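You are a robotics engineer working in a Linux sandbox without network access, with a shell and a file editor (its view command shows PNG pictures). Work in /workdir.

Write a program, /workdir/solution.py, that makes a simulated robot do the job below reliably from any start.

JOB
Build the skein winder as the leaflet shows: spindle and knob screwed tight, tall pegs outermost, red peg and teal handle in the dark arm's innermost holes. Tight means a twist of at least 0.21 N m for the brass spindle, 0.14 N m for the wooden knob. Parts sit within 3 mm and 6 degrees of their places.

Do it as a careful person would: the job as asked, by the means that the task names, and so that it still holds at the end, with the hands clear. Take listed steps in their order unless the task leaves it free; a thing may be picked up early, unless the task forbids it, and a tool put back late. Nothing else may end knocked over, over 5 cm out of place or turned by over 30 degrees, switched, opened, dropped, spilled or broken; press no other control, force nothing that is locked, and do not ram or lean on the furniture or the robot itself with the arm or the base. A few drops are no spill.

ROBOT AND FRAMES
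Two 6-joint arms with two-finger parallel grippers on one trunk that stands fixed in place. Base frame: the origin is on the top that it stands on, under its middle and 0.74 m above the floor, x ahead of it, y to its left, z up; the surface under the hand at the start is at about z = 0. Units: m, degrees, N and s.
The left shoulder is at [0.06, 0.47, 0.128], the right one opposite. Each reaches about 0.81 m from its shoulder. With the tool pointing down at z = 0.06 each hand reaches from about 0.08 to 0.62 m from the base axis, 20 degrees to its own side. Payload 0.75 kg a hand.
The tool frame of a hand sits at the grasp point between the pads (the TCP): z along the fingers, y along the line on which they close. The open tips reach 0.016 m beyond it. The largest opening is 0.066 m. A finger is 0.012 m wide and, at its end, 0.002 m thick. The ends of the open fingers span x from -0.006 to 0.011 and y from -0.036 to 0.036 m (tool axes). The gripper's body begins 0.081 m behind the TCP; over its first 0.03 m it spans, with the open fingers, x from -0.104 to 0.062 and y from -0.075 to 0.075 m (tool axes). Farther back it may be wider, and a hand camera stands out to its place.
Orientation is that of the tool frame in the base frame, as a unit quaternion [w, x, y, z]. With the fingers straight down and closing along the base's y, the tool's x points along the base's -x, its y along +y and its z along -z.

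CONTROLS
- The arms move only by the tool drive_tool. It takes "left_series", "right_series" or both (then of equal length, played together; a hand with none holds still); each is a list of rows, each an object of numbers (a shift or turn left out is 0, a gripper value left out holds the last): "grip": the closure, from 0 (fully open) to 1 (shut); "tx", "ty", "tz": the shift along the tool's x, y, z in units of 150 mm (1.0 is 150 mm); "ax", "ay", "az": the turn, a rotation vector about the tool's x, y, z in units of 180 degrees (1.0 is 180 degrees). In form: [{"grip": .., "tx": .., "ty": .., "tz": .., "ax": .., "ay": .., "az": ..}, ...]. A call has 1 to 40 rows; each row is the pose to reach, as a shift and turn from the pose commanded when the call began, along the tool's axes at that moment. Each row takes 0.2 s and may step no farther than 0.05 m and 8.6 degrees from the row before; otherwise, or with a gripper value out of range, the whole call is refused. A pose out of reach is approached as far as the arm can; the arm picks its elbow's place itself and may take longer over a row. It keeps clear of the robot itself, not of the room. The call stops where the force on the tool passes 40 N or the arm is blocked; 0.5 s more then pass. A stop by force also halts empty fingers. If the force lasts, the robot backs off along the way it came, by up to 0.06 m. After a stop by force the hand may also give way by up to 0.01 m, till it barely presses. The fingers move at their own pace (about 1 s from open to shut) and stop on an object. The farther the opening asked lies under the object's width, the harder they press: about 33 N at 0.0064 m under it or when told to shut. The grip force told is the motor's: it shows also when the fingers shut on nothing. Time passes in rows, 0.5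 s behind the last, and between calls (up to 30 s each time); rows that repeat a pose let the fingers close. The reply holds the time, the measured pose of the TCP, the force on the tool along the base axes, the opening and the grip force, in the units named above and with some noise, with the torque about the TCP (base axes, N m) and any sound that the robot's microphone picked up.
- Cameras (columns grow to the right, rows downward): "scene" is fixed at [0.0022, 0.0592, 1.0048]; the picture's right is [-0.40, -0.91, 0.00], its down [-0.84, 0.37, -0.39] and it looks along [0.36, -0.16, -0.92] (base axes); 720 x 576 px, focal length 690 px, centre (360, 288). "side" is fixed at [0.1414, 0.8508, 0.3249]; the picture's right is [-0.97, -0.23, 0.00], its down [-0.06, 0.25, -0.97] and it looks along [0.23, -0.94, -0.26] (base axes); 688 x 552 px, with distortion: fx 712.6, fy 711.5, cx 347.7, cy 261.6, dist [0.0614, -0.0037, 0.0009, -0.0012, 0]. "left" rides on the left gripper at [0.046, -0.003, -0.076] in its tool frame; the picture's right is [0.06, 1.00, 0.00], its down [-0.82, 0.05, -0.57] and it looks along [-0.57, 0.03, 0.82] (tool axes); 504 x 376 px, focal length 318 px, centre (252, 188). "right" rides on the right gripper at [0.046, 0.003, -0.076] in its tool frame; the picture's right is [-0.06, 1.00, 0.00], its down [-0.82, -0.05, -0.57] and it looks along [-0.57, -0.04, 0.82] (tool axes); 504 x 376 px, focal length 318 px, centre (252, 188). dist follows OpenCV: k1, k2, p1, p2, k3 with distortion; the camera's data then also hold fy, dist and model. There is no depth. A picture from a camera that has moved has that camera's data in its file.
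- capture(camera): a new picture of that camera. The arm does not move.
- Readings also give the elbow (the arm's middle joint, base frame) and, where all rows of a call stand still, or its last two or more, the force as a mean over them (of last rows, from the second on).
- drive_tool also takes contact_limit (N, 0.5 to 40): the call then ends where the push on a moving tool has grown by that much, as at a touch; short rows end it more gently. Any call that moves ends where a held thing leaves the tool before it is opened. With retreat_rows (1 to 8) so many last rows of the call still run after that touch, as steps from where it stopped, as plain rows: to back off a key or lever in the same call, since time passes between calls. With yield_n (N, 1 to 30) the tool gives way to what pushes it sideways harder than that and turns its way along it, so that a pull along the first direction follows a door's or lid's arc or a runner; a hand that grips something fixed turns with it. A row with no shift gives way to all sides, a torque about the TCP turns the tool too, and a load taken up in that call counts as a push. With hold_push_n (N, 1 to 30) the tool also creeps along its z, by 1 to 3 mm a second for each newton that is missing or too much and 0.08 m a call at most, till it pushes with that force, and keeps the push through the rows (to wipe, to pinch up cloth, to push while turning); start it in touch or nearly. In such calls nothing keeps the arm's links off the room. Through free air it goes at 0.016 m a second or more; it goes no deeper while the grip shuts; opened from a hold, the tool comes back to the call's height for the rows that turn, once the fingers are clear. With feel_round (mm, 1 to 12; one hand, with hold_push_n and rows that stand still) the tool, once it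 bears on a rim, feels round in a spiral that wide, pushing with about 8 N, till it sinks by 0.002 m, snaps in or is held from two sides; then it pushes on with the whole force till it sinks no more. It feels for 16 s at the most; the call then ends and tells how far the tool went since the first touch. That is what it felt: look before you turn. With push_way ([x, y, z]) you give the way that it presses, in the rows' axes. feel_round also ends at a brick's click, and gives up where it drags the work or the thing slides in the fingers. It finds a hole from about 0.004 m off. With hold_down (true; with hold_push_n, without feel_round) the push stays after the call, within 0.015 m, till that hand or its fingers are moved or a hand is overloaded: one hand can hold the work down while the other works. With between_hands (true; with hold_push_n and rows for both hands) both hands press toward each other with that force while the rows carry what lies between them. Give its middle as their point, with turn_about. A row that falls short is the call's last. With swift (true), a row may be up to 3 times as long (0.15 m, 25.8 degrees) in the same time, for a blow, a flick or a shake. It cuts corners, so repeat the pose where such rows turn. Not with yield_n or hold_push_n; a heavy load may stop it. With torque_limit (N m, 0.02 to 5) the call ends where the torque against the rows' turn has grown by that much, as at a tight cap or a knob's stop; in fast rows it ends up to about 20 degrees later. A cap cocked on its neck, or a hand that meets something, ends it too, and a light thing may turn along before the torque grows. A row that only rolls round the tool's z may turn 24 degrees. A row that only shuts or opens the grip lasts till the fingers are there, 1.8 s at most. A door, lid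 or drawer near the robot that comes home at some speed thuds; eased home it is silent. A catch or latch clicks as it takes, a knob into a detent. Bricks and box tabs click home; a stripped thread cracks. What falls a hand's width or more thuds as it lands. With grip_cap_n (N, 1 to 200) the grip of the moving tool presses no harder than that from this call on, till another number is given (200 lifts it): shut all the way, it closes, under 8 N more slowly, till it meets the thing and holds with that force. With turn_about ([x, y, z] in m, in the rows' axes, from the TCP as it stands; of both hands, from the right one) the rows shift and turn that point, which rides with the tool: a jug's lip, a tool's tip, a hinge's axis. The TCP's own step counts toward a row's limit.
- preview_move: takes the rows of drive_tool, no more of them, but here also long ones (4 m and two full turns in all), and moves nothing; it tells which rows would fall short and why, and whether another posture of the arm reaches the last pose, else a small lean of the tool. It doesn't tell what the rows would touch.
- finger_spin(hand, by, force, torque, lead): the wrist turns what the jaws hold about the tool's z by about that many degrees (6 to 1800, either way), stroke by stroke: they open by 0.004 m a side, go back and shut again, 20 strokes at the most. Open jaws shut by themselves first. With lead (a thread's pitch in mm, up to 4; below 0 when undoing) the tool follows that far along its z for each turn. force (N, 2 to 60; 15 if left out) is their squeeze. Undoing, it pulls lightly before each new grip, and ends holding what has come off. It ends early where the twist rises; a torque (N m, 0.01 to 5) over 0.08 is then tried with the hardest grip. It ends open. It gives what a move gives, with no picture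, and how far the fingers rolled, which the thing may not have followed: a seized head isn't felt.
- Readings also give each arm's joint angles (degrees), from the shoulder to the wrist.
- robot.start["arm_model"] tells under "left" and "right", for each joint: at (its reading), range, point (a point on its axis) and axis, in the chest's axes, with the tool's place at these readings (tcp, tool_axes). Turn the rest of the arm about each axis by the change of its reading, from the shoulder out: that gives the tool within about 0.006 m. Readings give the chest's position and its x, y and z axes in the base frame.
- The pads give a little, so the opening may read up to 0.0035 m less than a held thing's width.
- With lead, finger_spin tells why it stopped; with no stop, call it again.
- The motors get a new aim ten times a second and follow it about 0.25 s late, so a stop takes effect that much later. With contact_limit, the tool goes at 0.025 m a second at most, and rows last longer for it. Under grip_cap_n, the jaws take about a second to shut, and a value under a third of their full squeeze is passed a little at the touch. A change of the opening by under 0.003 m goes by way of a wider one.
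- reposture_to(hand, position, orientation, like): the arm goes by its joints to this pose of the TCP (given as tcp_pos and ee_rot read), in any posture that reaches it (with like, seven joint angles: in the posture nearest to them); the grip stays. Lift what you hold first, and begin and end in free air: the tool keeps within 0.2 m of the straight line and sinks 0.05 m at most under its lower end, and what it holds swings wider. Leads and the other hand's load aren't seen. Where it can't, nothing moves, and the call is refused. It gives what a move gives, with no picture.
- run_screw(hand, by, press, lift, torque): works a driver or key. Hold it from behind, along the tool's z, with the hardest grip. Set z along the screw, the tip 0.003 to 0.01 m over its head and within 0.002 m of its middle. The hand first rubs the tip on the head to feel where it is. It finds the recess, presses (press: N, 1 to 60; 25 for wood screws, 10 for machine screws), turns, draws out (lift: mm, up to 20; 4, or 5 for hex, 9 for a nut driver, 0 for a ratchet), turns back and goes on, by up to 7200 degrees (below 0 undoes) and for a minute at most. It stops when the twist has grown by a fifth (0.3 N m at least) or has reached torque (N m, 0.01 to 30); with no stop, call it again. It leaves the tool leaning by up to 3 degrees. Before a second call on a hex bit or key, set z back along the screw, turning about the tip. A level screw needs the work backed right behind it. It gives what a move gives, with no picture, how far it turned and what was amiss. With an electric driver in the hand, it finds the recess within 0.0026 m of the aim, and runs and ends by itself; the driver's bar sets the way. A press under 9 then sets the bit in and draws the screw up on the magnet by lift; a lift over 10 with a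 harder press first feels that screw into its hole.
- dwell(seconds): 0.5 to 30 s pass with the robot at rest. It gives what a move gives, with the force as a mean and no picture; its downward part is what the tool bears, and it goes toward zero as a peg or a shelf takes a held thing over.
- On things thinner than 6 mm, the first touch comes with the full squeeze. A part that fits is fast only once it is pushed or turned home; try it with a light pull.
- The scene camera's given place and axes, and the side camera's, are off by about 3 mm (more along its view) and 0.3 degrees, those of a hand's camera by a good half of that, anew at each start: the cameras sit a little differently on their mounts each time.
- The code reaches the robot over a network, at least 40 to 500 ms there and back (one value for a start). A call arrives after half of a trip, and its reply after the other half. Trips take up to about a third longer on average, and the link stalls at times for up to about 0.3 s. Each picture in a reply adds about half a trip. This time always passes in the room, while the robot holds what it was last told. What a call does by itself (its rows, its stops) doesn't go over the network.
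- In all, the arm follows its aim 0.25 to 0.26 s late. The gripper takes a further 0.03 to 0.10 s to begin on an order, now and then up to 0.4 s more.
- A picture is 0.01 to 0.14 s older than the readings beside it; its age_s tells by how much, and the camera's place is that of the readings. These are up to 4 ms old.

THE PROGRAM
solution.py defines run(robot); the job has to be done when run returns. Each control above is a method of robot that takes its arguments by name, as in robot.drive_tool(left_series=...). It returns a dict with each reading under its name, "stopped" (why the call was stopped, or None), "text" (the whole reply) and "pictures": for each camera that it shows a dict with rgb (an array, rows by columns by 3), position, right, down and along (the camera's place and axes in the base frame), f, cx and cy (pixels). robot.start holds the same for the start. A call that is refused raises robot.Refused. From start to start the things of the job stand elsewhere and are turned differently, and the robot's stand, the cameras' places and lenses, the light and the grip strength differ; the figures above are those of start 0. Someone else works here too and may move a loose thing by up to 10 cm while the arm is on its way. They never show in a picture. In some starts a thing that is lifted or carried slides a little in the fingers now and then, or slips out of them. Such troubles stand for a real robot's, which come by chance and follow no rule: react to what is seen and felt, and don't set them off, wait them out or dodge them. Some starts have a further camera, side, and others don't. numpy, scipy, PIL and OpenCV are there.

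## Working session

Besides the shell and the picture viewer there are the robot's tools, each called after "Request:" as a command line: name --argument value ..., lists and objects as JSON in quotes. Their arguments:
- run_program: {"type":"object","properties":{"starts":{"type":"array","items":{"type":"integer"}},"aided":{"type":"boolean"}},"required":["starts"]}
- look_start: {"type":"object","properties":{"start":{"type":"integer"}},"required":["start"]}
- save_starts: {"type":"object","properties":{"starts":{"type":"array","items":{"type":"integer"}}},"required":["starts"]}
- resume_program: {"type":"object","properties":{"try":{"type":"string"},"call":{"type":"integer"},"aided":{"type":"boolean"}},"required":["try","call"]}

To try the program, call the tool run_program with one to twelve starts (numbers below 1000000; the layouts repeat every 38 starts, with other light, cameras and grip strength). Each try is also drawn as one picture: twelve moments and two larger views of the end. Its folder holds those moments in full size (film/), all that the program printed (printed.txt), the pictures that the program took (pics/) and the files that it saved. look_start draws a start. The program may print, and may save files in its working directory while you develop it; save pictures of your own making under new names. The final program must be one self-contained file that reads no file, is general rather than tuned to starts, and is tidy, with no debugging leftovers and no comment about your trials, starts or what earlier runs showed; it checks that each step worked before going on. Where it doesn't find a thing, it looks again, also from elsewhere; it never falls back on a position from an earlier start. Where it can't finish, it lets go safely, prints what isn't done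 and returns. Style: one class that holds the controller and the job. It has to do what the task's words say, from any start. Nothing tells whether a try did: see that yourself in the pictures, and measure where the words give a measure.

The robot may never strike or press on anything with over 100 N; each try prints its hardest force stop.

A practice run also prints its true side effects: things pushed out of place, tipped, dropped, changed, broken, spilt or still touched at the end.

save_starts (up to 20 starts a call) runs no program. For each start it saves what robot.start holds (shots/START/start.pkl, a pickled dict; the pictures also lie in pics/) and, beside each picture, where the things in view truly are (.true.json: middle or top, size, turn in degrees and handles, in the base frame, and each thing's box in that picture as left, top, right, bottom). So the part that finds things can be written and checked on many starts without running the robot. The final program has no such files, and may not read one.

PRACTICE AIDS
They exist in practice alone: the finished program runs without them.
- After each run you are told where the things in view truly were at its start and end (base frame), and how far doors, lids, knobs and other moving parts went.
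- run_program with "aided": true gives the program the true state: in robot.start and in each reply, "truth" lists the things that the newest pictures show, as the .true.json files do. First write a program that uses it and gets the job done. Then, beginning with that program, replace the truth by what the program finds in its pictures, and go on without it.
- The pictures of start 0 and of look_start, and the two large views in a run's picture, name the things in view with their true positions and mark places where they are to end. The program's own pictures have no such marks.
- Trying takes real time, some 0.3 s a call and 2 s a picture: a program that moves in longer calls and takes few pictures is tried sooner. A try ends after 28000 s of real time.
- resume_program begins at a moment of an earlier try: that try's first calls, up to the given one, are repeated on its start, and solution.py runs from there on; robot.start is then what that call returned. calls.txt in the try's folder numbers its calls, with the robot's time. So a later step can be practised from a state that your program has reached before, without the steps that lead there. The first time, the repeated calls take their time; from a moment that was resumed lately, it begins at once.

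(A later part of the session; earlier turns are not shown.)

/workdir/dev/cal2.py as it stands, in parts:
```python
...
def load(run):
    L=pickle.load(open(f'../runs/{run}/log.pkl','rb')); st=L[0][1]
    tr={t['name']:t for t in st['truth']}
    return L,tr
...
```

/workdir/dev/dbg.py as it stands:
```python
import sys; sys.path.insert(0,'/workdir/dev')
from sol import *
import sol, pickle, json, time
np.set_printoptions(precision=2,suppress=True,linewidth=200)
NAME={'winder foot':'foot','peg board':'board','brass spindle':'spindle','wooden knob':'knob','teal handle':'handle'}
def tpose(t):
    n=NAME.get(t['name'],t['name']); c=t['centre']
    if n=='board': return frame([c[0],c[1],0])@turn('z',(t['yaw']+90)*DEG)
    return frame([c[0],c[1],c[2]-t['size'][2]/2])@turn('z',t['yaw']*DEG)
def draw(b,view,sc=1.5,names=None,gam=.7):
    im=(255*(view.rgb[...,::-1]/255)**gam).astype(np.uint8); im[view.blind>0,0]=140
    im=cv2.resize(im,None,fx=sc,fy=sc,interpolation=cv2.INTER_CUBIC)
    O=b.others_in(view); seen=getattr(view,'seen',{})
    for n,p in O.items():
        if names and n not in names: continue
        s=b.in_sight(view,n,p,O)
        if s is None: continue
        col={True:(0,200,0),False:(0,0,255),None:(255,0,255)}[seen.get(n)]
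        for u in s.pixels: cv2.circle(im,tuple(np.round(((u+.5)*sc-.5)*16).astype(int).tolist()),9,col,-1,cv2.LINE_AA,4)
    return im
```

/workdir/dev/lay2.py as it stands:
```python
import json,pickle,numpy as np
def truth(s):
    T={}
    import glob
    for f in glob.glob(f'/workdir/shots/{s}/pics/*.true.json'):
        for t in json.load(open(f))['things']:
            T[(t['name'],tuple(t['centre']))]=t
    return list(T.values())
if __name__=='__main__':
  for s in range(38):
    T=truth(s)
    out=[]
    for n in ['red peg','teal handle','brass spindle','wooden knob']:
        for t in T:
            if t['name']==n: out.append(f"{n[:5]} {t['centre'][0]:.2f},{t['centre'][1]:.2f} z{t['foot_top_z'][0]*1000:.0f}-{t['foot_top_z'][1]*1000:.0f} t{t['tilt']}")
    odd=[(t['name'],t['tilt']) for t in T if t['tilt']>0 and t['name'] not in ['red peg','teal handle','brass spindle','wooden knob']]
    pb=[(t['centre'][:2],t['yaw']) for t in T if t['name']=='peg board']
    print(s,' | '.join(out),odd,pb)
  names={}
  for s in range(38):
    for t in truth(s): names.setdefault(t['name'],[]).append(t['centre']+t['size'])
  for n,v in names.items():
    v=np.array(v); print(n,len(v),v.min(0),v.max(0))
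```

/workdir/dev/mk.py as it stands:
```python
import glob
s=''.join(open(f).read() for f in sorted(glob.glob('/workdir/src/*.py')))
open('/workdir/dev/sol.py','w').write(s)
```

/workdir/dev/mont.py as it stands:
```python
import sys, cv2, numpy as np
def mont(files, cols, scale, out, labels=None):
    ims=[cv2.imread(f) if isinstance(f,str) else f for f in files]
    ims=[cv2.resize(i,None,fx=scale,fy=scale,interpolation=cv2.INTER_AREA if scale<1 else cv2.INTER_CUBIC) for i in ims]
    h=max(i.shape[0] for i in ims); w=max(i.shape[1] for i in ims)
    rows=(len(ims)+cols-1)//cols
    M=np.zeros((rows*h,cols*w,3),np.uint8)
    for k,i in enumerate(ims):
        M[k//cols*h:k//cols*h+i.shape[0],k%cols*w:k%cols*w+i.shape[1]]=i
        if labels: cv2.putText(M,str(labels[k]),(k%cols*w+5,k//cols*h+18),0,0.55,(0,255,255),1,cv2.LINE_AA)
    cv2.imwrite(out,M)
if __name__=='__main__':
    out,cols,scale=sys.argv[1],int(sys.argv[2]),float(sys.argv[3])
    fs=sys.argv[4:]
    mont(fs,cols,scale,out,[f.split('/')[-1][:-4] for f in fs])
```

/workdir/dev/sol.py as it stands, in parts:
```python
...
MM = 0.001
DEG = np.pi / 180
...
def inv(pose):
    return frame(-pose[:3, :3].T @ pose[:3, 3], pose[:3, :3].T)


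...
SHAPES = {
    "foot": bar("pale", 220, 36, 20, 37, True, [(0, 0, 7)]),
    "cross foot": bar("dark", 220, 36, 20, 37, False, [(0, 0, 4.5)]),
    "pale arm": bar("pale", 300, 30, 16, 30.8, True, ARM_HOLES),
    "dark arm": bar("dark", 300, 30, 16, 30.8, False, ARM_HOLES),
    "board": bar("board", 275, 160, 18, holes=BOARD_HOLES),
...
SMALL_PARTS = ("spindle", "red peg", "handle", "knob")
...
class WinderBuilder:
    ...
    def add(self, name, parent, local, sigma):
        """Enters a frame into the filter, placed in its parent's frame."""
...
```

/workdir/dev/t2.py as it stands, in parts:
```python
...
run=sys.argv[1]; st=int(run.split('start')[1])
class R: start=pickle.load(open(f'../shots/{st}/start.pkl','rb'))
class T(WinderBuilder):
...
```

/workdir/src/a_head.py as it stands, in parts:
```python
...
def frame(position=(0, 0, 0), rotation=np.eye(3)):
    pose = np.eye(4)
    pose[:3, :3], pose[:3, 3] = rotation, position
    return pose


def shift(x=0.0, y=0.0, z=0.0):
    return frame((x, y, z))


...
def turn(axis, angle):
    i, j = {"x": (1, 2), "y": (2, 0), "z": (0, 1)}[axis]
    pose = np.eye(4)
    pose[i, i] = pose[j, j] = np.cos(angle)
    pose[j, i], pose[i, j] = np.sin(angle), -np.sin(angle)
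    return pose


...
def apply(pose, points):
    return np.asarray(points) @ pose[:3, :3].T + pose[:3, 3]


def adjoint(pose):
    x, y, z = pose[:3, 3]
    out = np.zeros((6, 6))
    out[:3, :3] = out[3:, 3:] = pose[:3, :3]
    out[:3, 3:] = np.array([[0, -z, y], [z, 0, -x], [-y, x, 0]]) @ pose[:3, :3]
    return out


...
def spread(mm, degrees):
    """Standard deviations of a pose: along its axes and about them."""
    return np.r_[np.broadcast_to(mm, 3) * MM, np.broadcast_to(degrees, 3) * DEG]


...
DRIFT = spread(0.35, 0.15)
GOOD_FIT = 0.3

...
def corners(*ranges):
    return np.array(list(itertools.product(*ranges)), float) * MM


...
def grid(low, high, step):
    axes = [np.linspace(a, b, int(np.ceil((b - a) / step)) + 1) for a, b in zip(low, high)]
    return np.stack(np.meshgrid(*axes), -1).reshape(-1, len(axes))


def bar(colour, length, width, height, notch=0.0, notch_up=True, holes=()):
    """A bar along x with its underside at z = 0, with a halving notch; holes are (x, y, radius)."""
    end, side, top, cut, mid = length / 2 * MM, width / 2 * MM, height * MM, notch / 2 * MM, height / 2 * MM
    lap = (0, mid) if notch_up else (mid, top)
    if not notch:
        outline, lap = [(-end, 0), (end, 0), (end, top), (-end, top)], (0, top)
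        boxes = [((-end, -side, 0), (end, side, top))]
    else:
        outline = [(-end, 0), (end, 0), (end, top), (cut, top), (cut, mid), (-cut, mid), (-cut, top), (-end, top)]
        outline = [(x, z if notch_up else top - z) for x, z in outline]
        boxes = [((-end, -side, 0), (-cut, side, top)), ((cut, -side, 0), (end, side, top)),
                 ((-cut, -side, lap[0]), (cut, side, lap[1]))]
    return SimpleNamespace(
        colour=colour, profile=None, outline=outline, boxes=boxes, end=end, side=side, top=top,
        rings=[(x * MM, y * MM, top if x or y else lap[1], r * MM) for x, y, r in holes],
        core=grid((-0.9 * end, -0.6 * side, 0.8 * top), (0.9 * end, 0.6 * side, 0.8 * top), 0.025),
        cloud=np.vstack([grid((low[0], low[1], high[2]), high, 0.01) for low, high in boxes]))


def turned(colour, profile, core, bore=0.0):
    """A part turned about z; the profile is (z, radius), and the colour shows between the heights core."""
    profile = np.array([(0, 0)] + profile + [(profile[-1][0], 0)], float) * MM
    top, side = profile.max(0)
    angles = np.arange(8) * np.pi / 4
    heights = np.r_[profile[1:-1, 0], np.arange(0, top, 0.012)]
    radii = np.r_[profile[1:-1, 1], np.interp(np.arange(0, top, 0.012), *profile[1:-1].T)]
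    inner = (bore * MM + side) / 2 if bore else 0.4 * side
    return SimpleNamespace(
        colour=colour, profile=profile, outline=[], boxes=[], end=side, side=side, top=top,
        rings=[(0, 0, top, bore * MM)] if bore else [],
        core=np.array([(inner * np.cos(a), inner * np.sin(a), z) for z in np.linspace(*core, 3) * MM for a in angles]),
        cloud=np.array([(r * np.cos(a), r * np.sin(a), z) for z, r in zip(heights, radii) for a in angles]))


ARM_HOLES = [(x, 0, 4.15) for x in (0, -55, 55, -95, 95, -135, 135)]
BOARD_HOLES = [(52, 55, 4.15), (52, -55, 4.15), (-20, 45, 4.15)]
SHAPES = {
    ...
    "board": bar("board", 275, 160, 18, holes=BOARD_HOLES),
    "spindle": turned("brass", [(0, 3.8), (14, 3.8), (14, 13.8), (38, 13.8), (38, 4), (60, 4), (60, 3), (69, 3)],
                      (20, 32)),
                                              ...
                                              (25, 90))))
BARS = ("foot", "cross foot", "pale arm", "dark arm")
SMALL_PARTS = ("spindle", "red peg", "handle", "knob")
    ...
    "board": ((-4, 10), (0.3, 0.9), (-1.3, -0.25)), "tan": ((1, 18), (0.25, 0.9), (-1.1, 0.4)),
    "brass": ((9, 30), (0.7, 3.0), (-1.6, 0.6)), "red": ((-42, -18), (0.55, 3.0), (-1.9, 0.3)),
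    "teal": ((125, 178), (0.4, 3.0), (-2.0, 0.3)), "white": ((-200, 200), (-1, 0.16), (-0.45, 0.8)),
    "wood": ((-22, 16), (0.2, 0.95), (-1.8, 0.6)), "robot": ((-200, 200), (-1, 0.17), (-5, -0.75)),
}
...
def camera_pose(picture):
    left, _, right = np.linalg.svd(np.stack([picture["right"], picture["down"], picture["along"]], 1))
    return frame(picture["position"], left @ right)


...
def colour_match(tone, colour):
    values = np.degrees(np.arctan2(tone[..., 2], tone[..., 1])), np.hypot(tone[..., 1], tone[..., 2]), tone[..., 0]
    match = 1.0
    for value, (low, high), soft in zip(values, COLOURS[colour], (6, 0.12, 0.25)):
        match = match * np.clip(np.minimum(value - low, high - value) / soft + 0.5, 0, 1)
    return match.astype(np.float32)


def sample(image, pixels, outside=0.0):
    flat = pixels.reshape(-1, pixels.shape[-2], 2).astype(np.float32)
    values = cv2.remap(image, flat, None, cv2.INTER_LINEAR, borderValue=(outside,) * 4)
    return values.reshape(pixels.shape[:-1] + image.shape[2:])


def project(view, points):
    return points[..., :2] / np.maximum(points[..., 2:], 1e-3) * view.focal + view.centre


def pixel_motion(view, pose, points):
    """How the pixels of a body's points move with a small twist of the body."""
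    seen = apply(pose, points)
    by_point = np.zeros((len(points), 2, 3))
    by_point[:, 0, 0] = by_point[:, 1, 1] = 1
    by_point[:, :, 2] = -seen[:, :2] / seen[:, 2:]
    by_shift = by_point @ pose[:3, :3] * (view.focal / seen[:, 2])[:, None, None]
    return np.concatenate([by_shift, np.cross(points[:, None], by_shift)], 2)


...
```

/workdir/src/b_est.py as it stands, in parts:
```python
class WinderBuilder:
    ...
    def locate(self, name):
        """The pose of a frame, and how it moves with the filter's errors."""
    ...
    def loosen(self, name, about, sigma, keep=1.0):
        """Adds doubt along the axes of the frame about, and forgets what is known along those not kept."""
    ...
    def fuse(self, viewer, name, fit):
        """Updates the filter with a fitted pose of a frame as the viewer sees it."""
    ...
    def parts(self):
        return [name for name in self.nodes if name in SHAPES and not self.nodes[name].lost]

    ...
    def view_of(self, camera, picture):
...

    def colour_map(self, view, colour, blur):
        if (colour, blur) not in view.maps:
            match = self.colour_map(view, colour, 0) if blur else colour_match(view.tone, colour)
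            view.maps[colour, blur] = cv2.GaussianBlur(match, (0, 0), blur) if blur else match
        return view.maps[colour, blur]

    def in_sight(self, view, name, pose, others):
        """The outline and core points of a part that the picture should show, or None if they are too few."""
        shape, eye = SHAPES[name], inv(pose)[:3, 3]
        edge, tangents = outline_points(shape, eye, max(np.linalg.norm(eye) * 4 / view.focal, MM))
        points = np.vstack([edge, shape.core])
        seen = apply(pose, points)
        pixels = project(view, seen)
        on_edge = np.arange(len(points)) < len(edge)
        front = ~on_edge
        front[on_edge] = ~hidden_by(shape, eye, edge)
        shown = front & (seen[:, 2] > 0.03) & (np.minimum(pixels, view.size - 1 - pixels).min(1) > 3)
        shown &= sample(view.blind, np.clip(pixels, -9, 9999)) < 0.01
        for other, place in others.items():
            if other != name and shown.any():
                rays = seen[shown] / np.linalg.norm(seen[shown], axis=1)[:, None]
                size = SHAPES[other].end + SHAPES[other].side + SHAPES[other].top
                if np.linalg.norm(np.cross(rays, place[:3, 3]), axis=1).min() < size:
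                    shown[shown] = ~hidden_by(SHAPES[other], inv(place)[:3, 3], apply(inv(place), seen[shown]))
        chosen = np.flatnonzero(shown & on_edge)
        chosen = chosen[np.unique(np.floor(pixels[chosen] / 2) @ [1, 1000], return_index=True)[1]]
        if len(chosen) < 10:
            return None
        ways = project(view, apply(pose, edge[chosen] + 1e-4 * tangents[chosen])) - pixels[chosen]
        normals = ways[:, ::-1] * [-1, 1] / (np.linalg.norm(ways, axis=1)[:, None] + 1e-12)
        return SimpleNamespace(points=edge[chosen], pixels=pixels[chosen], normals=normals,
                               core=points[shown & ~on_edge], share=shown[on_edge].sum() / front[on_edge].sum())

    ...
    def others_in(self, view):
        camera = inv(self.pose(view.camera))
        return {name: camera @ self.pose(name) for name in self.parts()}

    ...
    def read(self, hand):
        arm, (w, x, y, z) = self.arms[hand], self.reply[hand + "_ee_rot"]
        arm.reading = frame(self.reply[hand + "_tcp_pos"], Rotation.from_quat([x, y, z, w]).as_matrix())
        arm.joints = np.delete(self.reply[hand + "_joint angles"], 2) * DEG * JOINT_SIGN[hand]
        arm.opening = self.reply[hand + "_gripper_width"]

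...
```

View /workdir/dev/v.png

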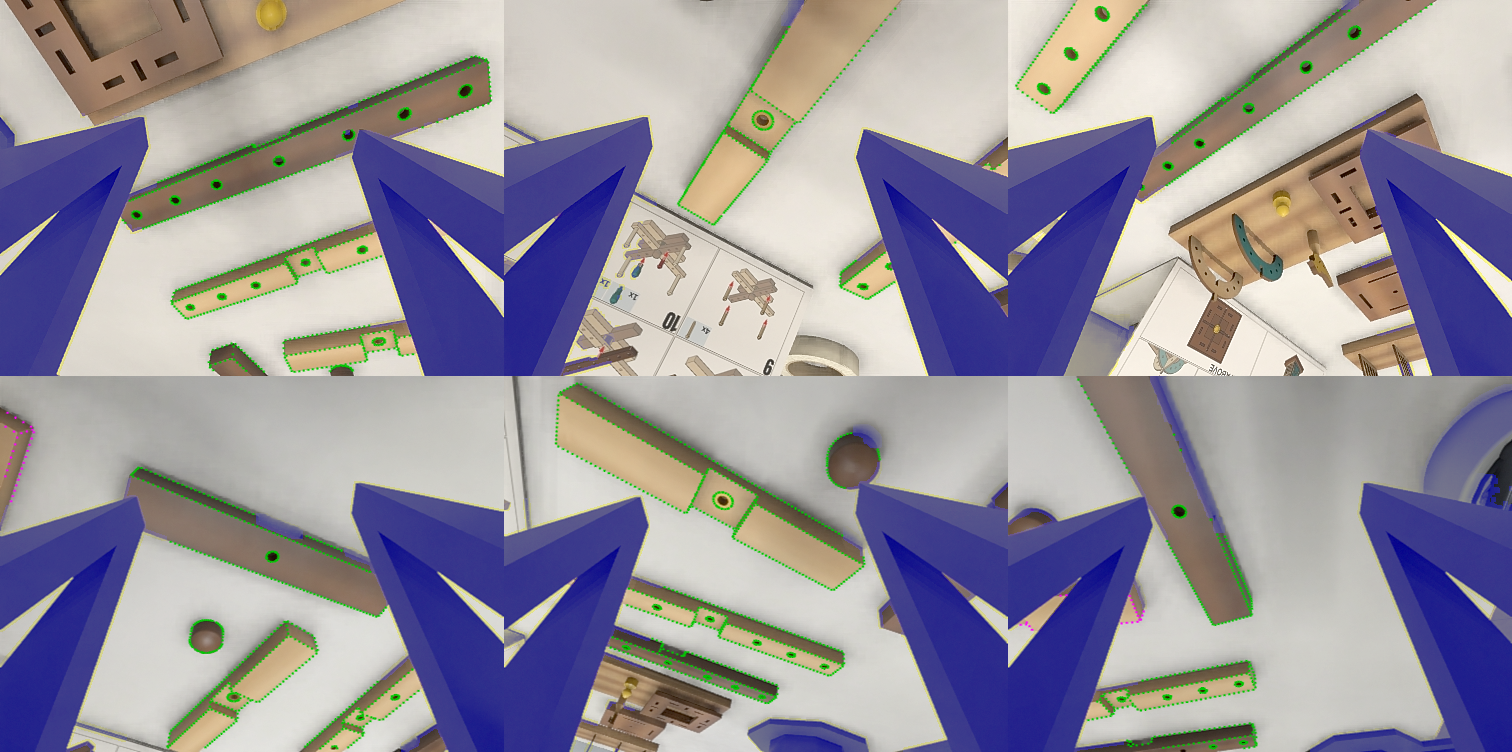

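```bash
cd /workdir/dev; python3 t2.py 006_start4 | tail -18 | cut -c1-200; cat > t3.py <<'E'
from dbg import *
from lay2 import truth
import collections
names=collections.Counter(); near={}
for s in range(38):
    T=truth(s); 
    for t in T: names[t['name']]+=1
    for t in T:
        n=NAME.get(t['name'],t['name'])
        if n in SMALL_PARTS:
            for u in T:
                if NAME.get(u['name'],u['name']) in SHAPES or u['name'] in('tall peg','nylon washer'): continue
                d=apply(inv(frame(u['centre'])@turn('z',u['yaw']*DEG)),t['centre'])[:2]; d=np.linalg.norm(np.maximum(abs(d)-np.array(u['size'][:2])/2,0))
                if d<.09: near.setdefault(u['name'],[]).append((s,n[:3],int(d*1000)))
print(dict(names)); print(near)
for s in (0,4,27):
  print(s,[(t['name'],t['centre'],t['size'],t['yaw']) for t in truth(s) if 'leaf' in t['name'] or 'bottle' in t['name']])
E
python3 t3.py
```

```text
0 l 1.1s [-2.3 -1.4  2.6] [-0.5  0.2  1.6] dam:0.94/1.0/1 pam:0.98/1.0/1 crt:0.93/1.0/3 fot:0.87/0.8/1 spe:0.66/1.0/2 reg:0.91/1.0/2
1 l 0.7s [-1.2  3.2 -0.4] [-0.1 -0.   0.6] fot:0.89/1.0/4 bod:0.80/0.9/10 fir:0.92/1.0/0 hae:0.97/1.0/2 knb:0.88/1.0/4 ta2:0.73/1.0/1 ta1:0.77/1.0/0 ta3:0.61/1.0/2
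2 l 0.5s [ 0.1  0.7 -0.2] [-0.1  0.  -0.1] fot:0.92/1.0/1 crt:0.96/1.0/4 pam:0.98/1.0/1 spe:0.65/0.5/22 dam:0.97/1.0/1 bod:0.96/1.0/2 knb:0.89/1.0/3 ta2:0.82/1.0/1
3 l 0.3s [ 0.3 -0.2 -0.5] [-0.   0.1 -0. ] fot:0.87/1.0/3 crt:0.95/1.0/1 pam:0.99/1.0/0 knb:0.85/1.0/3 reg:0.94/1.0/1
4 l 0.5s [-0.4  0.  -1. ] [0.1 0.  0. ] fot:0.88/1.0/2 bod:0.89/0.9/1 hae:0.89/1.0/0 fir:0.79/1.0/1 ser:0.79/1.0/1 ta1:0.86/1.0/2 ta2:0.65/1.0/1 ta3:0.71/1.0/1 knb:0.97/1.0/1 spe:0.89/0.4/22
5 l 0.3s [-0.   0.3 -0.3] [ 0. -0.  0.] pam:0.98/1.0/1 crt:0.92/0.9/0 fot:0.92/1.0/1 dam:0.96/1.0/1
6 l 0.2s [-0.1  0.  -0. ] [ 0.  -0.1 -0. ] dam:0.95/1.0/1 pam:0.96/1.0/1
18 r 0.5s [-0.7  2.8 -6.3] [-1.4 -4.4 -1.6] fot:0.87/1.0/6 pam:0.92/0.9/1 crt:0.90/1.0/1 dam:0.89/1.0/0 spe:0.65/1.0/31
19 r 0.4s [ 4.1 -0.2 -0.9] [ 0.1 -0.  -0.4] fot:0.77/0.9/3 crt:0.88/0.9/2 pam:0.90/0.6/0 dam:0.78/1.0/4 knb:0.83/1.0/3
20 r 0.3s [ 0.4 -0.5  0.3] [ 0.2  0.1 -0. ] fot:0.82/1.0/2 pam:0.92/0.7/1 crt:0.88/1.0/2 dam:0.89/1.0/1 spe:0.67/0.9/5
21 r 0.4s [-0.4 -0.1  0.5] [-0.1 -0.  -0. ] fot:0.88/1.0/1 crt:0.89/1.0/0 spe:0.64/1.0/19 reg:0.82/1.0/4 pam:0.89/1.0/2 bod:0.98/0.4/4
22 r 0.4s [ 0.1 -0.  -0.2] [ 0.   0.1 -0. ] fot:0.77/1.0/5 crt:0.92/1.0/6 reg:0.85/1.0/5
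23 r 0.4s [-0.  -0.2 -0.2] [ 0.  0. -0.] pam:0.92/0.9/0 crt:0.88/1.0/1 fot:0.85/1.0/3 dam:0.88/1.0/0 spe:0.70/1.0/14
24 r 0.4s [-0.2 -0.2  0.5] [-0.1 -0.1 -0.1] pam:0.91/0.9/1 fot:0.86/1.0/1 dam:0.88/1.0/1 crt:0.89/1.0/1 spe:0.73/0.9/4
[-0.18 -0.01 -0.01  0.39 -0.6   2.  ] [-2.59  0.27  2.53] [0.32 0.51 0.7 ]
[-1.21 -0.43  0.67  4.37 -1.32 -1.7 ] [-0.14  0.64 -1.45] [0.32 0.47 0.58]
{'foot': [-1.1, -1.0, -0.1], 'cross foot': [-0.5, -0.9, -0.0], 'pale arm': [0.0, -0.6, 0.0], 'dark arm': [-0.6, -0.4, 0.0], 'board': [-1.0, -1.6, 0.0], 'spindle': [-1.4, 0.6, 0.0], 'red peg': [0.0, -1
{'first washer': [-100.9, 35.0, 26.3], 'second washer': [-100.8, -35.2, 26.1], 'tall peg 1': [52.5, 0.1, 7.2], 'tall peg 2': [112.4, 55.1, 7.1], 'tall peg 3': [112.6, -0.1, 7.2], 'tall peg 4': [112.6,
{'winder foot': 38, 'cross foot': 38, 'nylon washer': 76, 'pale arm': 38, 'dark arm': 38, 'tall peg': 152, 'red peg': 38, 'teal handle': 38, 'brass spindle': 38, 'wooden knob': 38, 'peg board': 17, 'skein winder leaflet': 12, 'yellow bird': 21, 'slotted arch': 21, 'enamel mug': 1, 'glue bottle': 4}
{'skein winder leaflet': [(0, 'red', 65), (1, 'han', 66), (4, 'red', 82), (14, 'red', 40), (20, 'spi', 74), (27, 'han', 80), (36, 'spi', 81)]}
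0 [('skein winder leaflet', [0.635, 0.009, 0.133], [0.42, 0.193, 0.265], -89.0)]
4 [('skein winder leaflet', [0.639, -0.033, 0.133], [0.42, 0.193, 0.265], -93.0)]
27 [('skein winder leaflet', [0.644, -0.042, 0.133], [0.42, 0.193, 0.265], -90.0)]
```

```bash
cd /workdir/dev; cat > t4.py <<'E'
from dbg import *
from lay2 import truth
from mont import mont
ims=[]
for s in (0,4,27,36):
    d=pickle.load(open(f'../shots/{s}/start.pkl','rb')); t=[t for t in truth(s) if 'leaf' in t['name']][0]
    T=frame([*t['centre'][:2],0])@turn('z',(t['yaw']+90)*DEG)
    pic=d['pictures']['scene']; C=camera_pose(pic)
    U,V=np.meshgrid(np.arange(260,-260,-1.),np.arange(370,-40,-1.)); a=np.arctan2(193,265)
    P=np.stack([-96+V*np.sin(a),U,V*np.cos(a)],-1)*MM; Q=apply(inv(C)@T,P); uv=(Q[...,:2]/Q[...,2:]*pic['f']+[pic['cx']-.5,pic['cy']-.5]).astype(np.float32)
    o=cv2.remap(pic['rgb'][...,::-1].copy(),uv,None,cv2.INTER_CUBIC); cv2.rectangle(o,(50,370-328),(470,370),(0,255,0),1); ims.append(o)
mont(ims,2,1,'v.png')
E
python3 t4.py
```

```text
(no output)
```

View /workdir/dev/v.png

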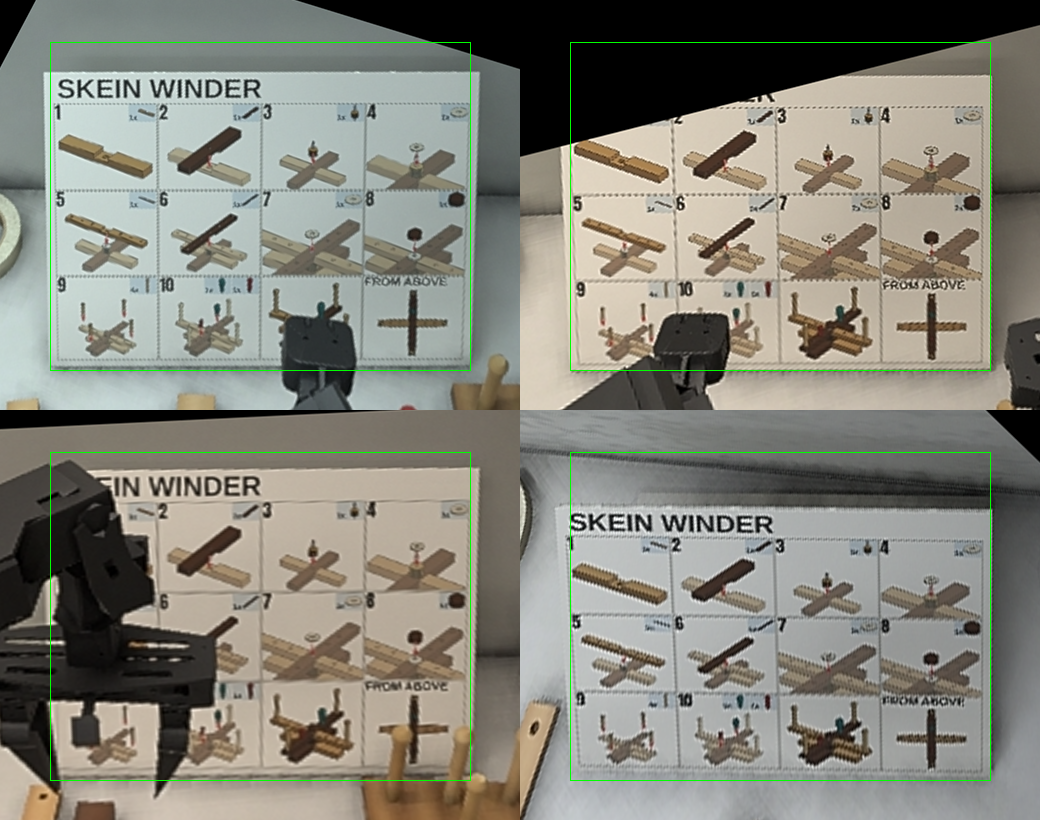

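```bash
cd /workdir/src; python3 - <<'E'
s=open('a_head.py').read()
s=s.replace('''        colour=colour, profile=None, outline=outline, boxes=boxes, end=end, side=side, top=top,
''','''        colour=colour, profile=None, outline=outline, boxes=boxes, end=end, side=side, top=top, rests=[np.eye(4)],
        halo=np.array([(x * end, y * (side + 0.007), top) for x in np.linspace(-0.9, 0.9, 7) for y in (-1, 1)]
                      + [(x * (end + d), 0, top) for x in (-1, 1) for d in (0.008, 0.016, 0.024)]),
''')
s=s.replace('''def turned(colour, profile, core, bore=0.0):
    """A part turned about z; the profile is (z, radius), and the colour shows between the heights core."""
''','''def leaflet():
    """A sheet that leans back, known by its twelve brown pictures on white."""
    sheet = bar("wood", 297, 420, 1)
    sheet.rests = [turn("y", -62 * DEG) @ shift(sheet.end)]
    sheet.core = corners((-105, -20, 62), (-152, -51, 51, 152), (1,))
    sheet.halo = np.vstack([corners((-142, 118, 142), (-150, -75, 0, 75, 150), (1,)),
                            corners((-105, -20, 62), (-207, 207), (1,))])
    sheet.cloud = grid((-sheet.end, -sheet.side, 0), (sheet.end, sheet.side, 0), 0.02)
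    return sheet


def lying(first, second):
    """The pose of a turned part that lies on two rims, each given as (z, radius)."""
    tilt = np.pi / 2 - np.arctan2(second[1] - first[1], second[0] - first[0])
    return turn("y", tilt) @ shift(-first[1] * MM, 0, -first[0] * MM)


def turned(colour, profile, core, rests=(), bore=0.0):
    """A part turned about z; the profile is (z, radius), and the colour shows between the heights core."""
''')
s=s.replace('''        rings=[(0, 0, top, bore * MM)] if bore else [],
''','''        rings=[(0, 0, top, bore * MM)] if bore else [], rests=[np.eye(4), *rests],
''')
a=s.index('    "spindle": turned('); b=s.index('BARS = (')
s=s[:a]+'''    "leaflet": leaflet(),
    "spindle": turned("brass", [(0, 3.8), (14, 3.8), (14, 13.8), (38, 13.8), (38, 4), (60, 4), (60, 3), (69, 3)],
                      (20, 32), [lying((14, 13.8), (38, 13.8))]),
    "knob": turned("dark", [(0, 15), (12, 15), (18, 9), (20, 4)], (4, 13),
                   [shift(z=0.02) @ turn("y", np.pi), lying((0, 15), (12, 15))]),
    "red peg": turned("red", [(0, 3.8), (11, 3.8), (11, 6.5), (36, 6.5), (42, 9), (48, 5)], (17, 42),
                      [lying((11, 6.5), (42, 9))]),
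    "handle": turned("teal", [(0, 3.9), (11, 3.9), (11, 7.6), (25, 7.8), (42, 11.8), (58, 12), (67, 6)], (22, 58),
                     [lying((11, 7.6), (42, 11.8))]),
}
WASHERS = {"first washer": (-101, 35, 26), "second washer": (-101, -35, 26)}
TALL_PEGS = {f"tall peg {k + 1}": (x, y, 7)
             for k, (x, y) in enumerate([(52.5, 0), (112.5, 55), (112.5, 0), (112.5, -55)])}
SHAPES.update(dict.fromkeys(WASHERS, turned("white", [(0, 14), (3, 14)], (2, 3), bore=4.4)))
SHAPES.update(dict.fromkeys(TALL_PEGS, turned("tan", [(0, 3.9), (11, 3.9), (11, 7), (83, 7), (93, 9), (99, 5)],
                                              (25, 90), [lying((11, 7), (93, 9))])))
'''+s[b:]
s=s.replace('''def pixel_motion(''','''def back_project(view, camera, pixels, height):
    """Where the rays of pixels meet a level plane."""
    rays = np.c_[(pixels - view.centre) / view.focal, np.ones(len(pixels))] @ camera[:3, :3].T
    return camera[:3, 3] + rays * ((height - camera[2, 3]) / np.minimum(rays[:, 2], -0.05))[:, None]


def peaks(image, count, apart):
    """The pixels of the highest clear maxima."""
    rows, columns = np.nonzero((image >= cv2.dilate(image, np.ones((apart, apart)))) & (image > 0.08))
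    return np.c_[columns, rows][np.argsort(-image[rows, columns])[:count]]


def pixel_motion(''')
open('a_head.py','w').write(s)
E
cat > c_find.py <<'E'
    # ------------------------------------------------------------ finding things anew

    def covered(self, view, names):
        """The pixels that these parts fill."""
        mask, others = np.zeros(view.blind.shape, np.uint8), self.others_in(view)
        for name in names:
            cloud = SHAPES[name].cloud
            seen = apply(others[name], cloud if SHAPES[name].profile is not None
                         else np.vstack([cloud, cloud * [1, 1, 0]]))
            seen = seen[seen[:, 2] > 0.02]
            if len(seen):
                cv2.fillConvexPoly(mask, cv2.convexHull(project(view, seen).round().astype(np.int32)), 1)
        return cv2.dilate(mask, np.ones((3, 3)))

    def free_colour(self, view, name):
        """Where the part's colour shows and no other known part accounts for it."""
        known = [other for other in self.parts() if other != name and (other != "board" or name in BARS)]
        return self.colour_map(view, SHAPES[name].colour, 0) * (1 - self.covered(view, known))

    def large_guesses(self, view, name):
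        """The likeliest poses of a bar, the board or the leaflet, by colour inside and none around."""
        shape, camera, sheet = SHAPES[name], inv(self.pose(view.camera)), name == "leaflet"
        match = cv2.GaussianBlur(self.free_colour(view, name), (0, 0), 3 if sheet else 1)
        places = grid((*TABLE[0], 0), (*TABLE[1], 0), 0.012 if sheet else 0.006)
        if not sheet:
            middle = project(view, apply(camera, places + [0, 0, shape.top]))
            places = places[sample(cv2.dilate(match, np.ones((5, 5))), np.clip(middle[:, None], -9, 9999))[:, 0] > 0.4]
        core, found = shape.core[::len(shape.core) // 30 + 1], []
        for yaw in np.arange(-9, 10, 3) * DEG if sheet else np.arange(-90, 90, 3) * DEG:
            rest = turn("z", yaw) @ shape.rests[0]
            points = apply(camera, places)[:, None] + apply(rest, np.vstack([core, shape.halo])) @ camera[:3, :3].T
            if len(places):
                values = sample(match, np.clip(project(view, points), -9, 9999), 0.1)
                score = values[:, :len(core)].mean(1) - values[:, len(core):].mean(1)
                found += [(score[k], frame(places[k]) @ rest) for k in np.argsort(-score)[:30]]
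        guesses = []
        for score, pose in sorted(found, key=lambda item: -item[0]):
            if score > 0.15 and len(guesses) < 4 and all(np.linalg.norm((pose - p)[:3, 3]) > 0.03 for p in guesses):
                guesses.append(pose)
        return guesses

    def small_guesses(self, view, name):
        """Poses in which a small part might rest, at the likeliest spots of its colour."""
        shape, camera = SHAPES[name], self.pose(view.camera)
        match, middle = self.free_colour(view, name), shape.core.mean(0)
        if name == "knob":
            match = match * np.clip(0.4 - view.tone[..., 0] + cv2.GaussianBlur(view.tone[..., 0], (0, 0), 12), 0, 1)
        size = shape.side * view.focal / camera[2, 3]
        spots = cv2.GaussianBlur(match, (0, 0), 0.5 * size) - cv2.GaussianBlur(match, (0, 0), 1.6 * size)
        pixels = peaks(spots, 40, int(3 * size) | 1)
        places = back_project(view, camera, pixels, middle[2])
        inside = ((places[:, :2] > TABLE[0]) & (places[:, :2] < TABLE[1])).all(1)
        guesses = []
        for pixel in pixels[inside][:5 if name == "knob" else 3]:
            for rest in shape.rests:
                for yaw in np.arange(0, 360, 360 if abs(rest[2, 2]) > 0.9 else 30) * DEG:
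                    pose = turn("z", yaw) @ rest
                    centre = apply(pose, middle)
                    floor = self.floor_at(back_project(view, camera, pixel[None], centre[2] + 0.018)[0])
                    place = back_project(view, camera, pixel[None], centre[2] + floor)[0]
                    guesses.append(shift(*(place - centre)[:2], floor) @ pose)
        return guesses

    def floor_at(self, point):
        if "board" not in self.parts():
            return 0.0
        x, y, _ = np.abs(apply(inv(self.pose("board")), point))
        return SHAPES["board"].top if x < SHAPES["board"].end and y < SHAPES["board"].side else 0.0

    def find(self, view, name):
        """Searches a whole picture for a part that rests anywhere, and enters it if it is there."""
        shape = SHAPES[name]
        large = shape.profile is None
        camera, motion = self.locate(view.camera)
        others, best = self.others_in(view), None
        match = self.free_colour(view, name)
        for pose in self.large_guesses(view, name) if large else self.small_guesses(view, name):
            about = frame(apply(pose, shape.core.mean(0)))
            sigma = spread((6, 6, 0.1), (0.05, 0.05, 2)) if large else spread((3, 3, 0.2), (0.3, 0.3, 12))
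            change, shake = adjoint(inv(pose) @ about) * sigma, adjoint(inv(pose)) @ motion
            fit = self.fit(view, name, inv(camera) @ pose, change @ change.T + shake @ self.covariance @ shake.T,
                           others)
            if fit is None or fit.share < 0.4:
                continue
            hull = cv2.convexHull(project(view, apply(fit.pose, shape.cloud)).round().astype(np.int32))
            inside = cv2.fillConvexPoly(np.zeros(match.shape, np.uint8), hull, 1)
            ring = cv2.dilate(inside, np.ones((11, 11))) > cv2.dilate(inside, np.ones((3, 3)))
            fit.merit = fit.score * (1 - 0.8 * match[ring].mean())
            self.noted(view, name, fit)
            if best is None or fit.merit > best[0].merit:
                best = fit, pose, about, sigma
        if best is None or best[0].merit < GOOD_FIT:
            return False
        fit, pose, about, sigma = best
        self.add(name, None, pose, np.zeros(6))
        self.nodes[name].lost = False
        self.loosen(name, about, sigma * [2, 2, 1, 1, 1, 1])
        self.fuse(view.camera, name, fit)
        return True

    def stock_board(self, view):
        """Enters the washers and tall pegs, which stand at the board's two ends."""
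        white, seen = self.colour_map(view, "white", 1), inv(self.pose(view.camera)) @ self.pose("board")
        washers = np.array(list(WASHERS.values())) * MM
        ends = [sample(white, project(view, apply(seen, washers * [way, 1, 1] + [0, 0.008, 0.003]))).sum()
                for way in (1, -1)]
        if ends[1] > ends[0]:
            self.add("board", None, self.pose("board") @ turn("z", np.pi), spread((4, 4, 0.1), (0.05, 0.05, 1)))
        for name, place in {**WASHERS, **TALL_PEGS}.items():
            self.add(name, "board", frame(np.array(place) * MM), spread(0.5, 0.5))

    def find_all(self, view):
        """Searches a picture for every thing whose place is not known; tells which are still missing."""
        for name in ("leaflet", "board") + BARS + tuple(WASHERS) + tuple(TALL_PEGS) + SMALL_PARTS:
            new = name not in self.nodes
            if name in self.parts() or new and (name in WASHERS or name in TALL_PEGS):
                continue
            if self.find(view, name) and new and name == "board":
                self.stock_board(view)
        return [name for name in SHAPES if name not in self.parts()]

E
sed -i 's/^GOOD_FIT = 0.3$/GOOD_FIT = 0.3\nTABLE = ((-0.03, -0.58), (0.74, 0.5))/' a_head.py
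cd ../dev; python3 mk.py; cat > t5.py <<'E'
from dbg import *
from lay2 import truth
from mont import mont
class T(WinderBuilder):
    def start_job(s): s.fits={}
    def noted(s,view,name,fit): s.fits.setdefault(name,[]).append(fit)
S=[int(a) for a in sys.argv[1:]] or range(38); ims=[]
for st in S:
    class R: start=pickle.load(open(f'../shots/{st}/start.pkl','rb'))
    b=T(R); t0=time.time(); v=b.view_of('scene',R.start['pictures']['scene']); miss=b.find_all(v)
    out=[]
    for t in truth(st):
        n=NAME.get(t['name'],t['name']).replace('skein winder ','')
        if n not in SHAPES: continue
        m=max([getattr(f,'merit',0) for f in b.fits.get(n,[]) if f]+[0])
        if n in miss: out.append(f'{n}:MISS({m:.2f})'); continue
        P=b.pose(n); c=apply(P,[0,0,SHAPES[n].top/2]); 
        if n=='leaflet': c=P[:3,3]+[.026,0,0]
        e=np.linalg.norm(c[:2]-t['centre'][:2])/MM; tl=np.degrees(np.arccos(np.clip(P[2,2],-1,1)))
        if e>12 or (n!='leaflet' and abs(tl-t['tilt'])>10): out.append(f'{n}:{e:.0f}mm,t{tl:.0f}({m:.2f})')
        elif m<.4: out.append(f'{n[:4]}({m:.2f})')
    print(st,f'{time.time()-t0:.0f}s',' '.join(out),[m for m in miss if m in('leaflet','board')] or '')
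    if len(S)<7: v.seen={n:True for n in SHAPES}; ims.append(draw(b,v,1))
if ims: mont(ims,2,1,'v.png')
E
python3 t5.py
```

```text
0 6s foot:351mm,t0(0.33) knob:9mm,t90(0.96) 
1 7s leaflet:13mm,t62(0.67) 
2 6s cross foot:173mm,t0(0.36) dark arm:MISS(0.28) red peg:12mm,t0(0.87) spindle:MISS(0.29) knob:12mm,t0(1.00) leaflet:19mm,t62(0.66) 
3 7s  
4 6s cross foot:211mm,t0(0.35) dark arm:218mm,t0(0.31) spindle:359mm,t90(0.36) 
5 6s  
6 7s  
7 7s  ['leaflet']
8 7s dark arm:33mm,t0(0.61) 
9 6s cross foot:14mm,t0(0.83) pale arm:14mm,t0(0.90) dark arm:13mm,t0(0.90) spindle:12mm,t0(0.42) knob:13mm,t0(0.89) 
10 6s foot:14mm,t0(0.79) cross foot:13mm,t0(0.81) pale arm:16mm,t0(0.89) dark arm:15mm,t0(0.95) red peg:15mm,t0(0.95) handle:13mm,t0(0.96) spindle:13mm,t0(0.75) knob:14mm,t0(0.99) 
11 6s foot:14mm,t0(0.72) cross foot:192mm,t0(0.46) pale arm:15mm,t0(0.84) dark arm:MISS(0.25) red peg:13mm,t0(0.82) handle:14mm,t0(0.87) spindle:461mm,t90(0.35) knob:546mm,t90(0.72) board:14mm,t0(0.84) 
12 8s cross foot:MISS(0.29) spindle:560mm,t90(0.40) 
13 5s knob:4mm,t180(0.98) 
14 5s cross foot:157mm,t0(0.35) pale arm:80mm,t0(0.31) dark arm:MISS(0.30) spindle:379mm,t0(0.31) 
15 5s dark arm:13mm,t0(0.78) 
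16 7s spindle:MISS(0.22) leaflet:13mm,t62(0.58) 
17 7s spindle:MISS(0.25) leaflet:15mm,t62(0.59) 
18 6s  
19 7s knob:8mm,t180(0.94) 
20 6s cross foot:305mm,t0(0.35) pale arm:37mm,t0(0.54) dark arm:MISS(0.28) 
21 5s spindle:640mm,t0(0.35) 
22 7s  
23 7s handle:13mm,t0(0.93) spindle:12mm,t0(0.73) 
24 7s  
25 6s foot:296mm,t0(0.32) pale arm:249mm,t0(0.40) spindle:509mm,t90(0.31) leaflet:14mm,t62(0.71) 
26 6s cross foot:173mm,t0(0.62) dark arm:MISS(0.23) 
27 5s  
28 6s  
29 6s  
30 6s  
31 7s  
32 7s dark arm:12mm,t0(0.84) 
33 6s foot:159mm,t0(0.39) pale arm:MISS(0.16) handle:23mm,t0(0.63) spindle:10mm,t90(0.50) boar(0.38) 
34 6s  
35 6s cross foot:364mm,t0(0.34) dark arm:MISS(0.27) 
36 6s foot:18mm,t0(0.73) cross foot:338mm,t0(0.38) pale arm:19mm,t0(0.90) dark arm:MISS(0.19) red peg:19mm,t0(0.87) handle:MISS(0.00) spindle:358mm,t0(0.38) knob:19mm,t0(0.93) board:19mm,t0(0.85) leaflet:MISS(0.10) ['leaflet']
37 6s knob:9mm,t0(0.96) 
```

```bash
cd /workdir/dev; python3 t5.py 2 11 36 16 >/dev/null
```

```text
(no output)
```

View /workdir/dev/v.png

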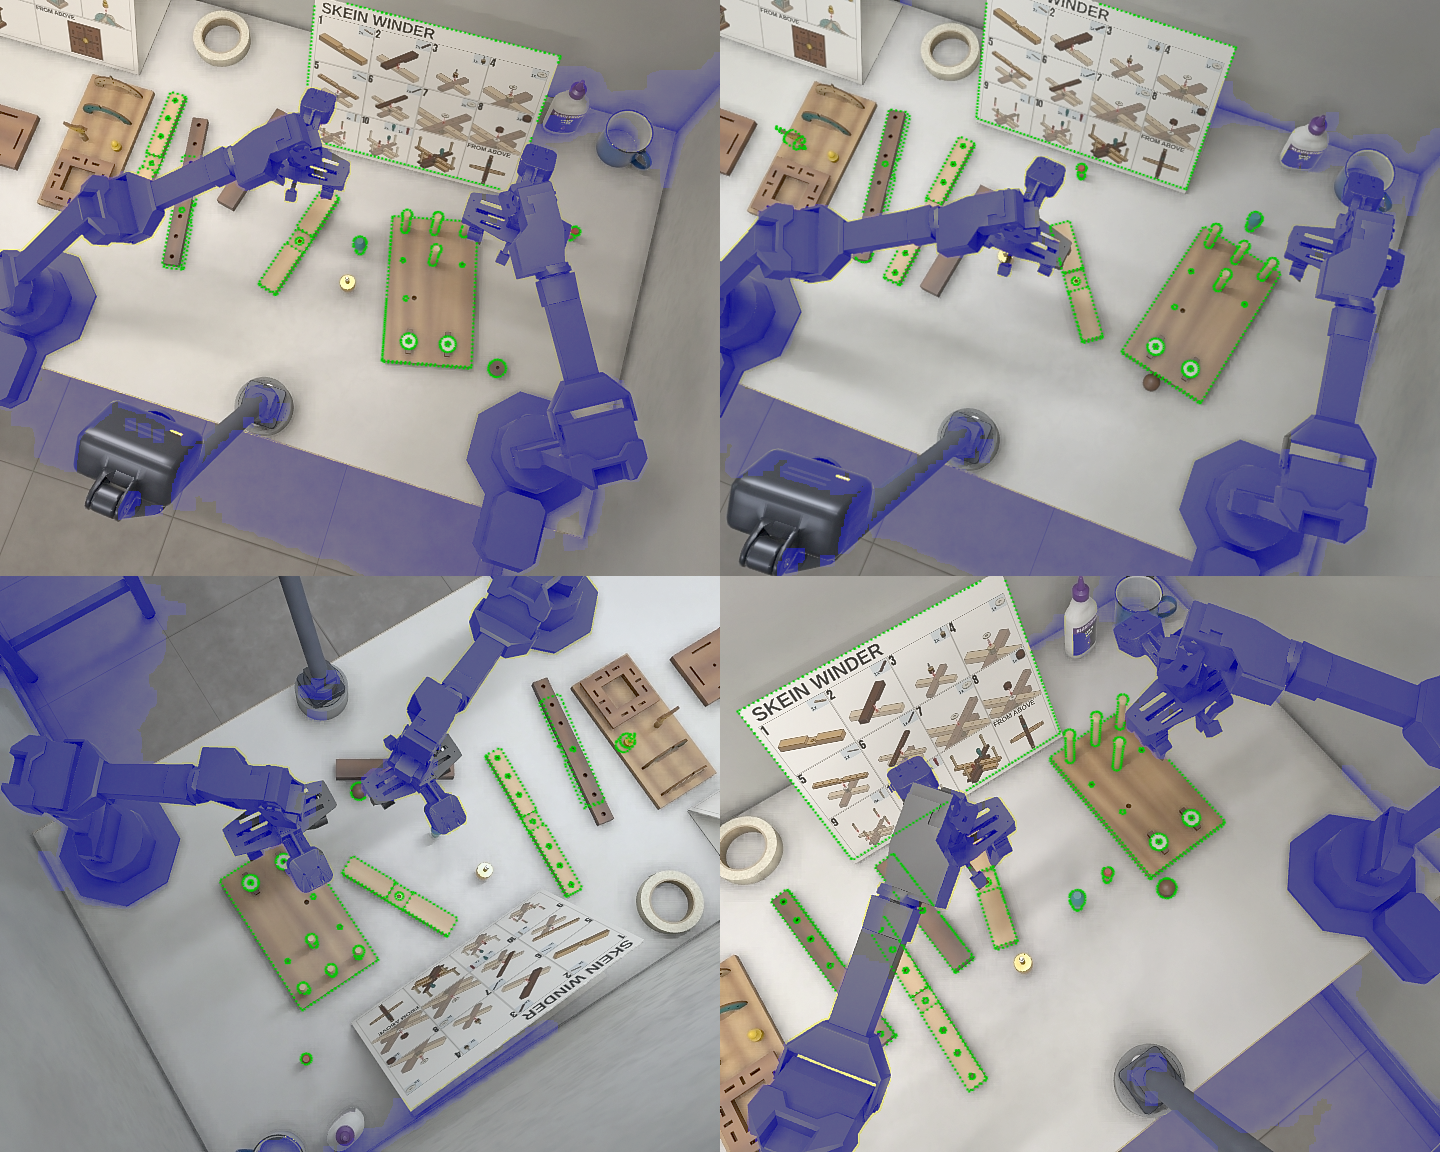

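```bash
cd /workdir/src; python3 - <<'E'
s=open('a_head.py').read()
s=s.replace('sheet = bar("wood", 297, 420, 1)','sheet = bar("print", 297, 420, 1)')
s=s.replace('(-20, 45, 4.15)','(-20, 27.5, 4.15)')
s=s.replace('"brass": ((9, 30), (0.7, 3.0), (-1.6, 0.6))','"brass": ((10, 30), (0.6, 3.0), (-1.6, 0.9))')
s=s.replace('''    "wood": ((-22, 16), (0.2, 0.95), (-1.8, 0.6)), "robot"''','''    "glint": ((12, 60), (0.06, 3.0), (0.02, 2.0)), "table": ((-200, 200), (-1, 0.16), (-9, 9)),
    "robot"''')
open('a_head.py','w').write(s)
s=open('b_est.py').read()
a=s.index('    def colour_map'); b=s.index('    def in_sight')
s=s[:a]+'''    def colour_map(self, view, colour, blur=0):
        if (colour, blur) not in view.maps:
            if blur:
                match = cv2.GaussianBlur(self.colour_map(view, colour), (0, 0), blur)
            elif colour == "print":
                darker = cv2.morphologyEx(view.tone[..., 0], cv2.MORPH_BLACKHAT, np.ones((31, 31)))
                match = np.clip(darker / 0.2 - 0.4, 0, 1) * (1 - view.blind)
            elif colour == "brass":
                match = np.maximum(colour_match(view.tone, colour), colour_match(view.tone, "glint"))
            else:
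                match = colour_match(view.tone, colour)
            view.maps[colour, blur] = match
        return view.maps[colour, blur]

'''+s[b:]
s=s.replace('SHAPES[name].colour, 0)','SHAPES[name].colour)')
open('b_est.py','w').write(s)
s=open('c_find.py').read()
s=s.replace('SHAPES[name].colour, 0)','SHAPES[name].colour)')
s=s.replace('''        known = [other for other in self.parts() if other != name and (other != "board" or name in BARS)]
        return self.colour_map(view, SHAPES[name].colour) * (1 - self.covered(view, known))
''','''        known = [other for other in self.parts() if other != name and (other != "board" or name in BARS)]
        return self.colour_map(view, SHAPES[name].colour) * (1 - self.covered(view, known))

    def strange(self, view, name):
        """Where the picture shows neither the table nor another known part."""
        known = [other for other in self.parts() if other != name]
        return (1 - self.colour_map(view, "table")) * (1 - self.covered(view, known))
''')
s=s.replace('''        match, middle = self.free_colour(view, name), shape.core.mean(0)
        if name == "knob":
            match = match * np.clip(0.4 - view.tone[..., 0] + cv2.GaussianBlur(view.tone[..., 0], (0, 0), 12), 0, 1)
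        size = shape.side * view.focal / camera[2, 3]
        spots = cv2.GaussianBlur(match, (0, 0), 0.5 * size) - cv2.GaussianBlur(match, (0, 0), 1.6 * size)
''','''        match, middle = self.free_colour(view, name), shape.core.mean(0)
        size = shape.side * view.focal / camera[2, 3]
        if name == "knob":
            darker = cv2.morphologyEx(view.tone[..., 0], cv2.MORPH_BLACKHAT, np.ones((int(3 * size) | 1,) * 2))
            match = match * np.clip(darker / 0.3, 0, 1)
        around = np.maximum(match, self.strange(view, name))
        spots = cv2.GaussianBlur(match, (0, 0), 0.5 * size) - cv2.GaussianBlur(around, (0, 0), 1.8 * size)
''')
s=s.replace('''        match = self.free_colour(view, name)
        for pose in self.large''','''        match = self.free_colour(view, name) if large else self.strange(view, name)
        for pose in self.large''')
s=s.replace('''            change, shake = adjoint(inv(pose) @ about) * sigma''','''            if name == "leaflet":
                sigma = spread((8, 8, 3), (0.5, 2, 2))
            change, shake = adjoint(inv(pose) @ about) * sigma''')
s=s.replace('best[0].merit < GOOD_FIT:','best[0].merit < GOOD_FIT + 0.1:')
s=s.replace('("leaflet", "board") + BARS + tuple','("leaflet", "board") + BARS[::-1] + tuple')
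open('c_find.py','w').write(s)
E
cd ../dev; python3 mk.py; sed -i 's/if e>12 or/if e>22 or/; s/elif m<.4:/elif m<.55:/' t5.py; python3 t5.py | grep -v 's  $'
```

```text
0 8s foot:MISS(0.34) dark arm:MISS(0.37) spin(0.52) knob:MISS(0.39) 
1 7s cros(0.51) dark arm:MISS(0.15) 
2 6s cross foot:MISS(0.27) pale arm:MISS(0.34) knob:3mm,t0(0.99) 
4 8s cross foot:35mm,t0(0.40) 
8 7s dark arm:41mm,t0(0.62) 
11 7s cross foot:MISS(0.32) spindle:MISS(0.31) 
12 8s cros(0.46) spindle:447mm,t90(0.41) 
13 8s knob:4mm,t180(0.98) 
14 8s cross foot:MISS(0.27) pale arm:MISS(0.22) 
16 8s spin(0.44) 
17 8s pale arm:MISS(0.39) spindle:MISS(0.39) 
20 8s cross foot:MISS(0.35) pale arm:34mm,t0(0.54) dark arm:34mm,t0(0.55) 
21 8s spin(0.50) 
25 11s foot:MISS(0.28) spin(0.50) 
26 10s cross foot:MISS(0.39) 
27 9s leaflet:MISS(0.35) ['leaflet']
33 8s foot(0.43) dark arm:59mm,t0(0.52) spindle:21mm,t90(0.47) 
35 10s cross foot:MISS(0.38) 
36 8s cross foot:MISS(0.25) handle:MISS(0.00) spin(0.55) knob:397mm,t90(0.72) leaflet:MISS(0.39) ['leaflet']
37 6s knob:8mm,t0(0.97) 
```

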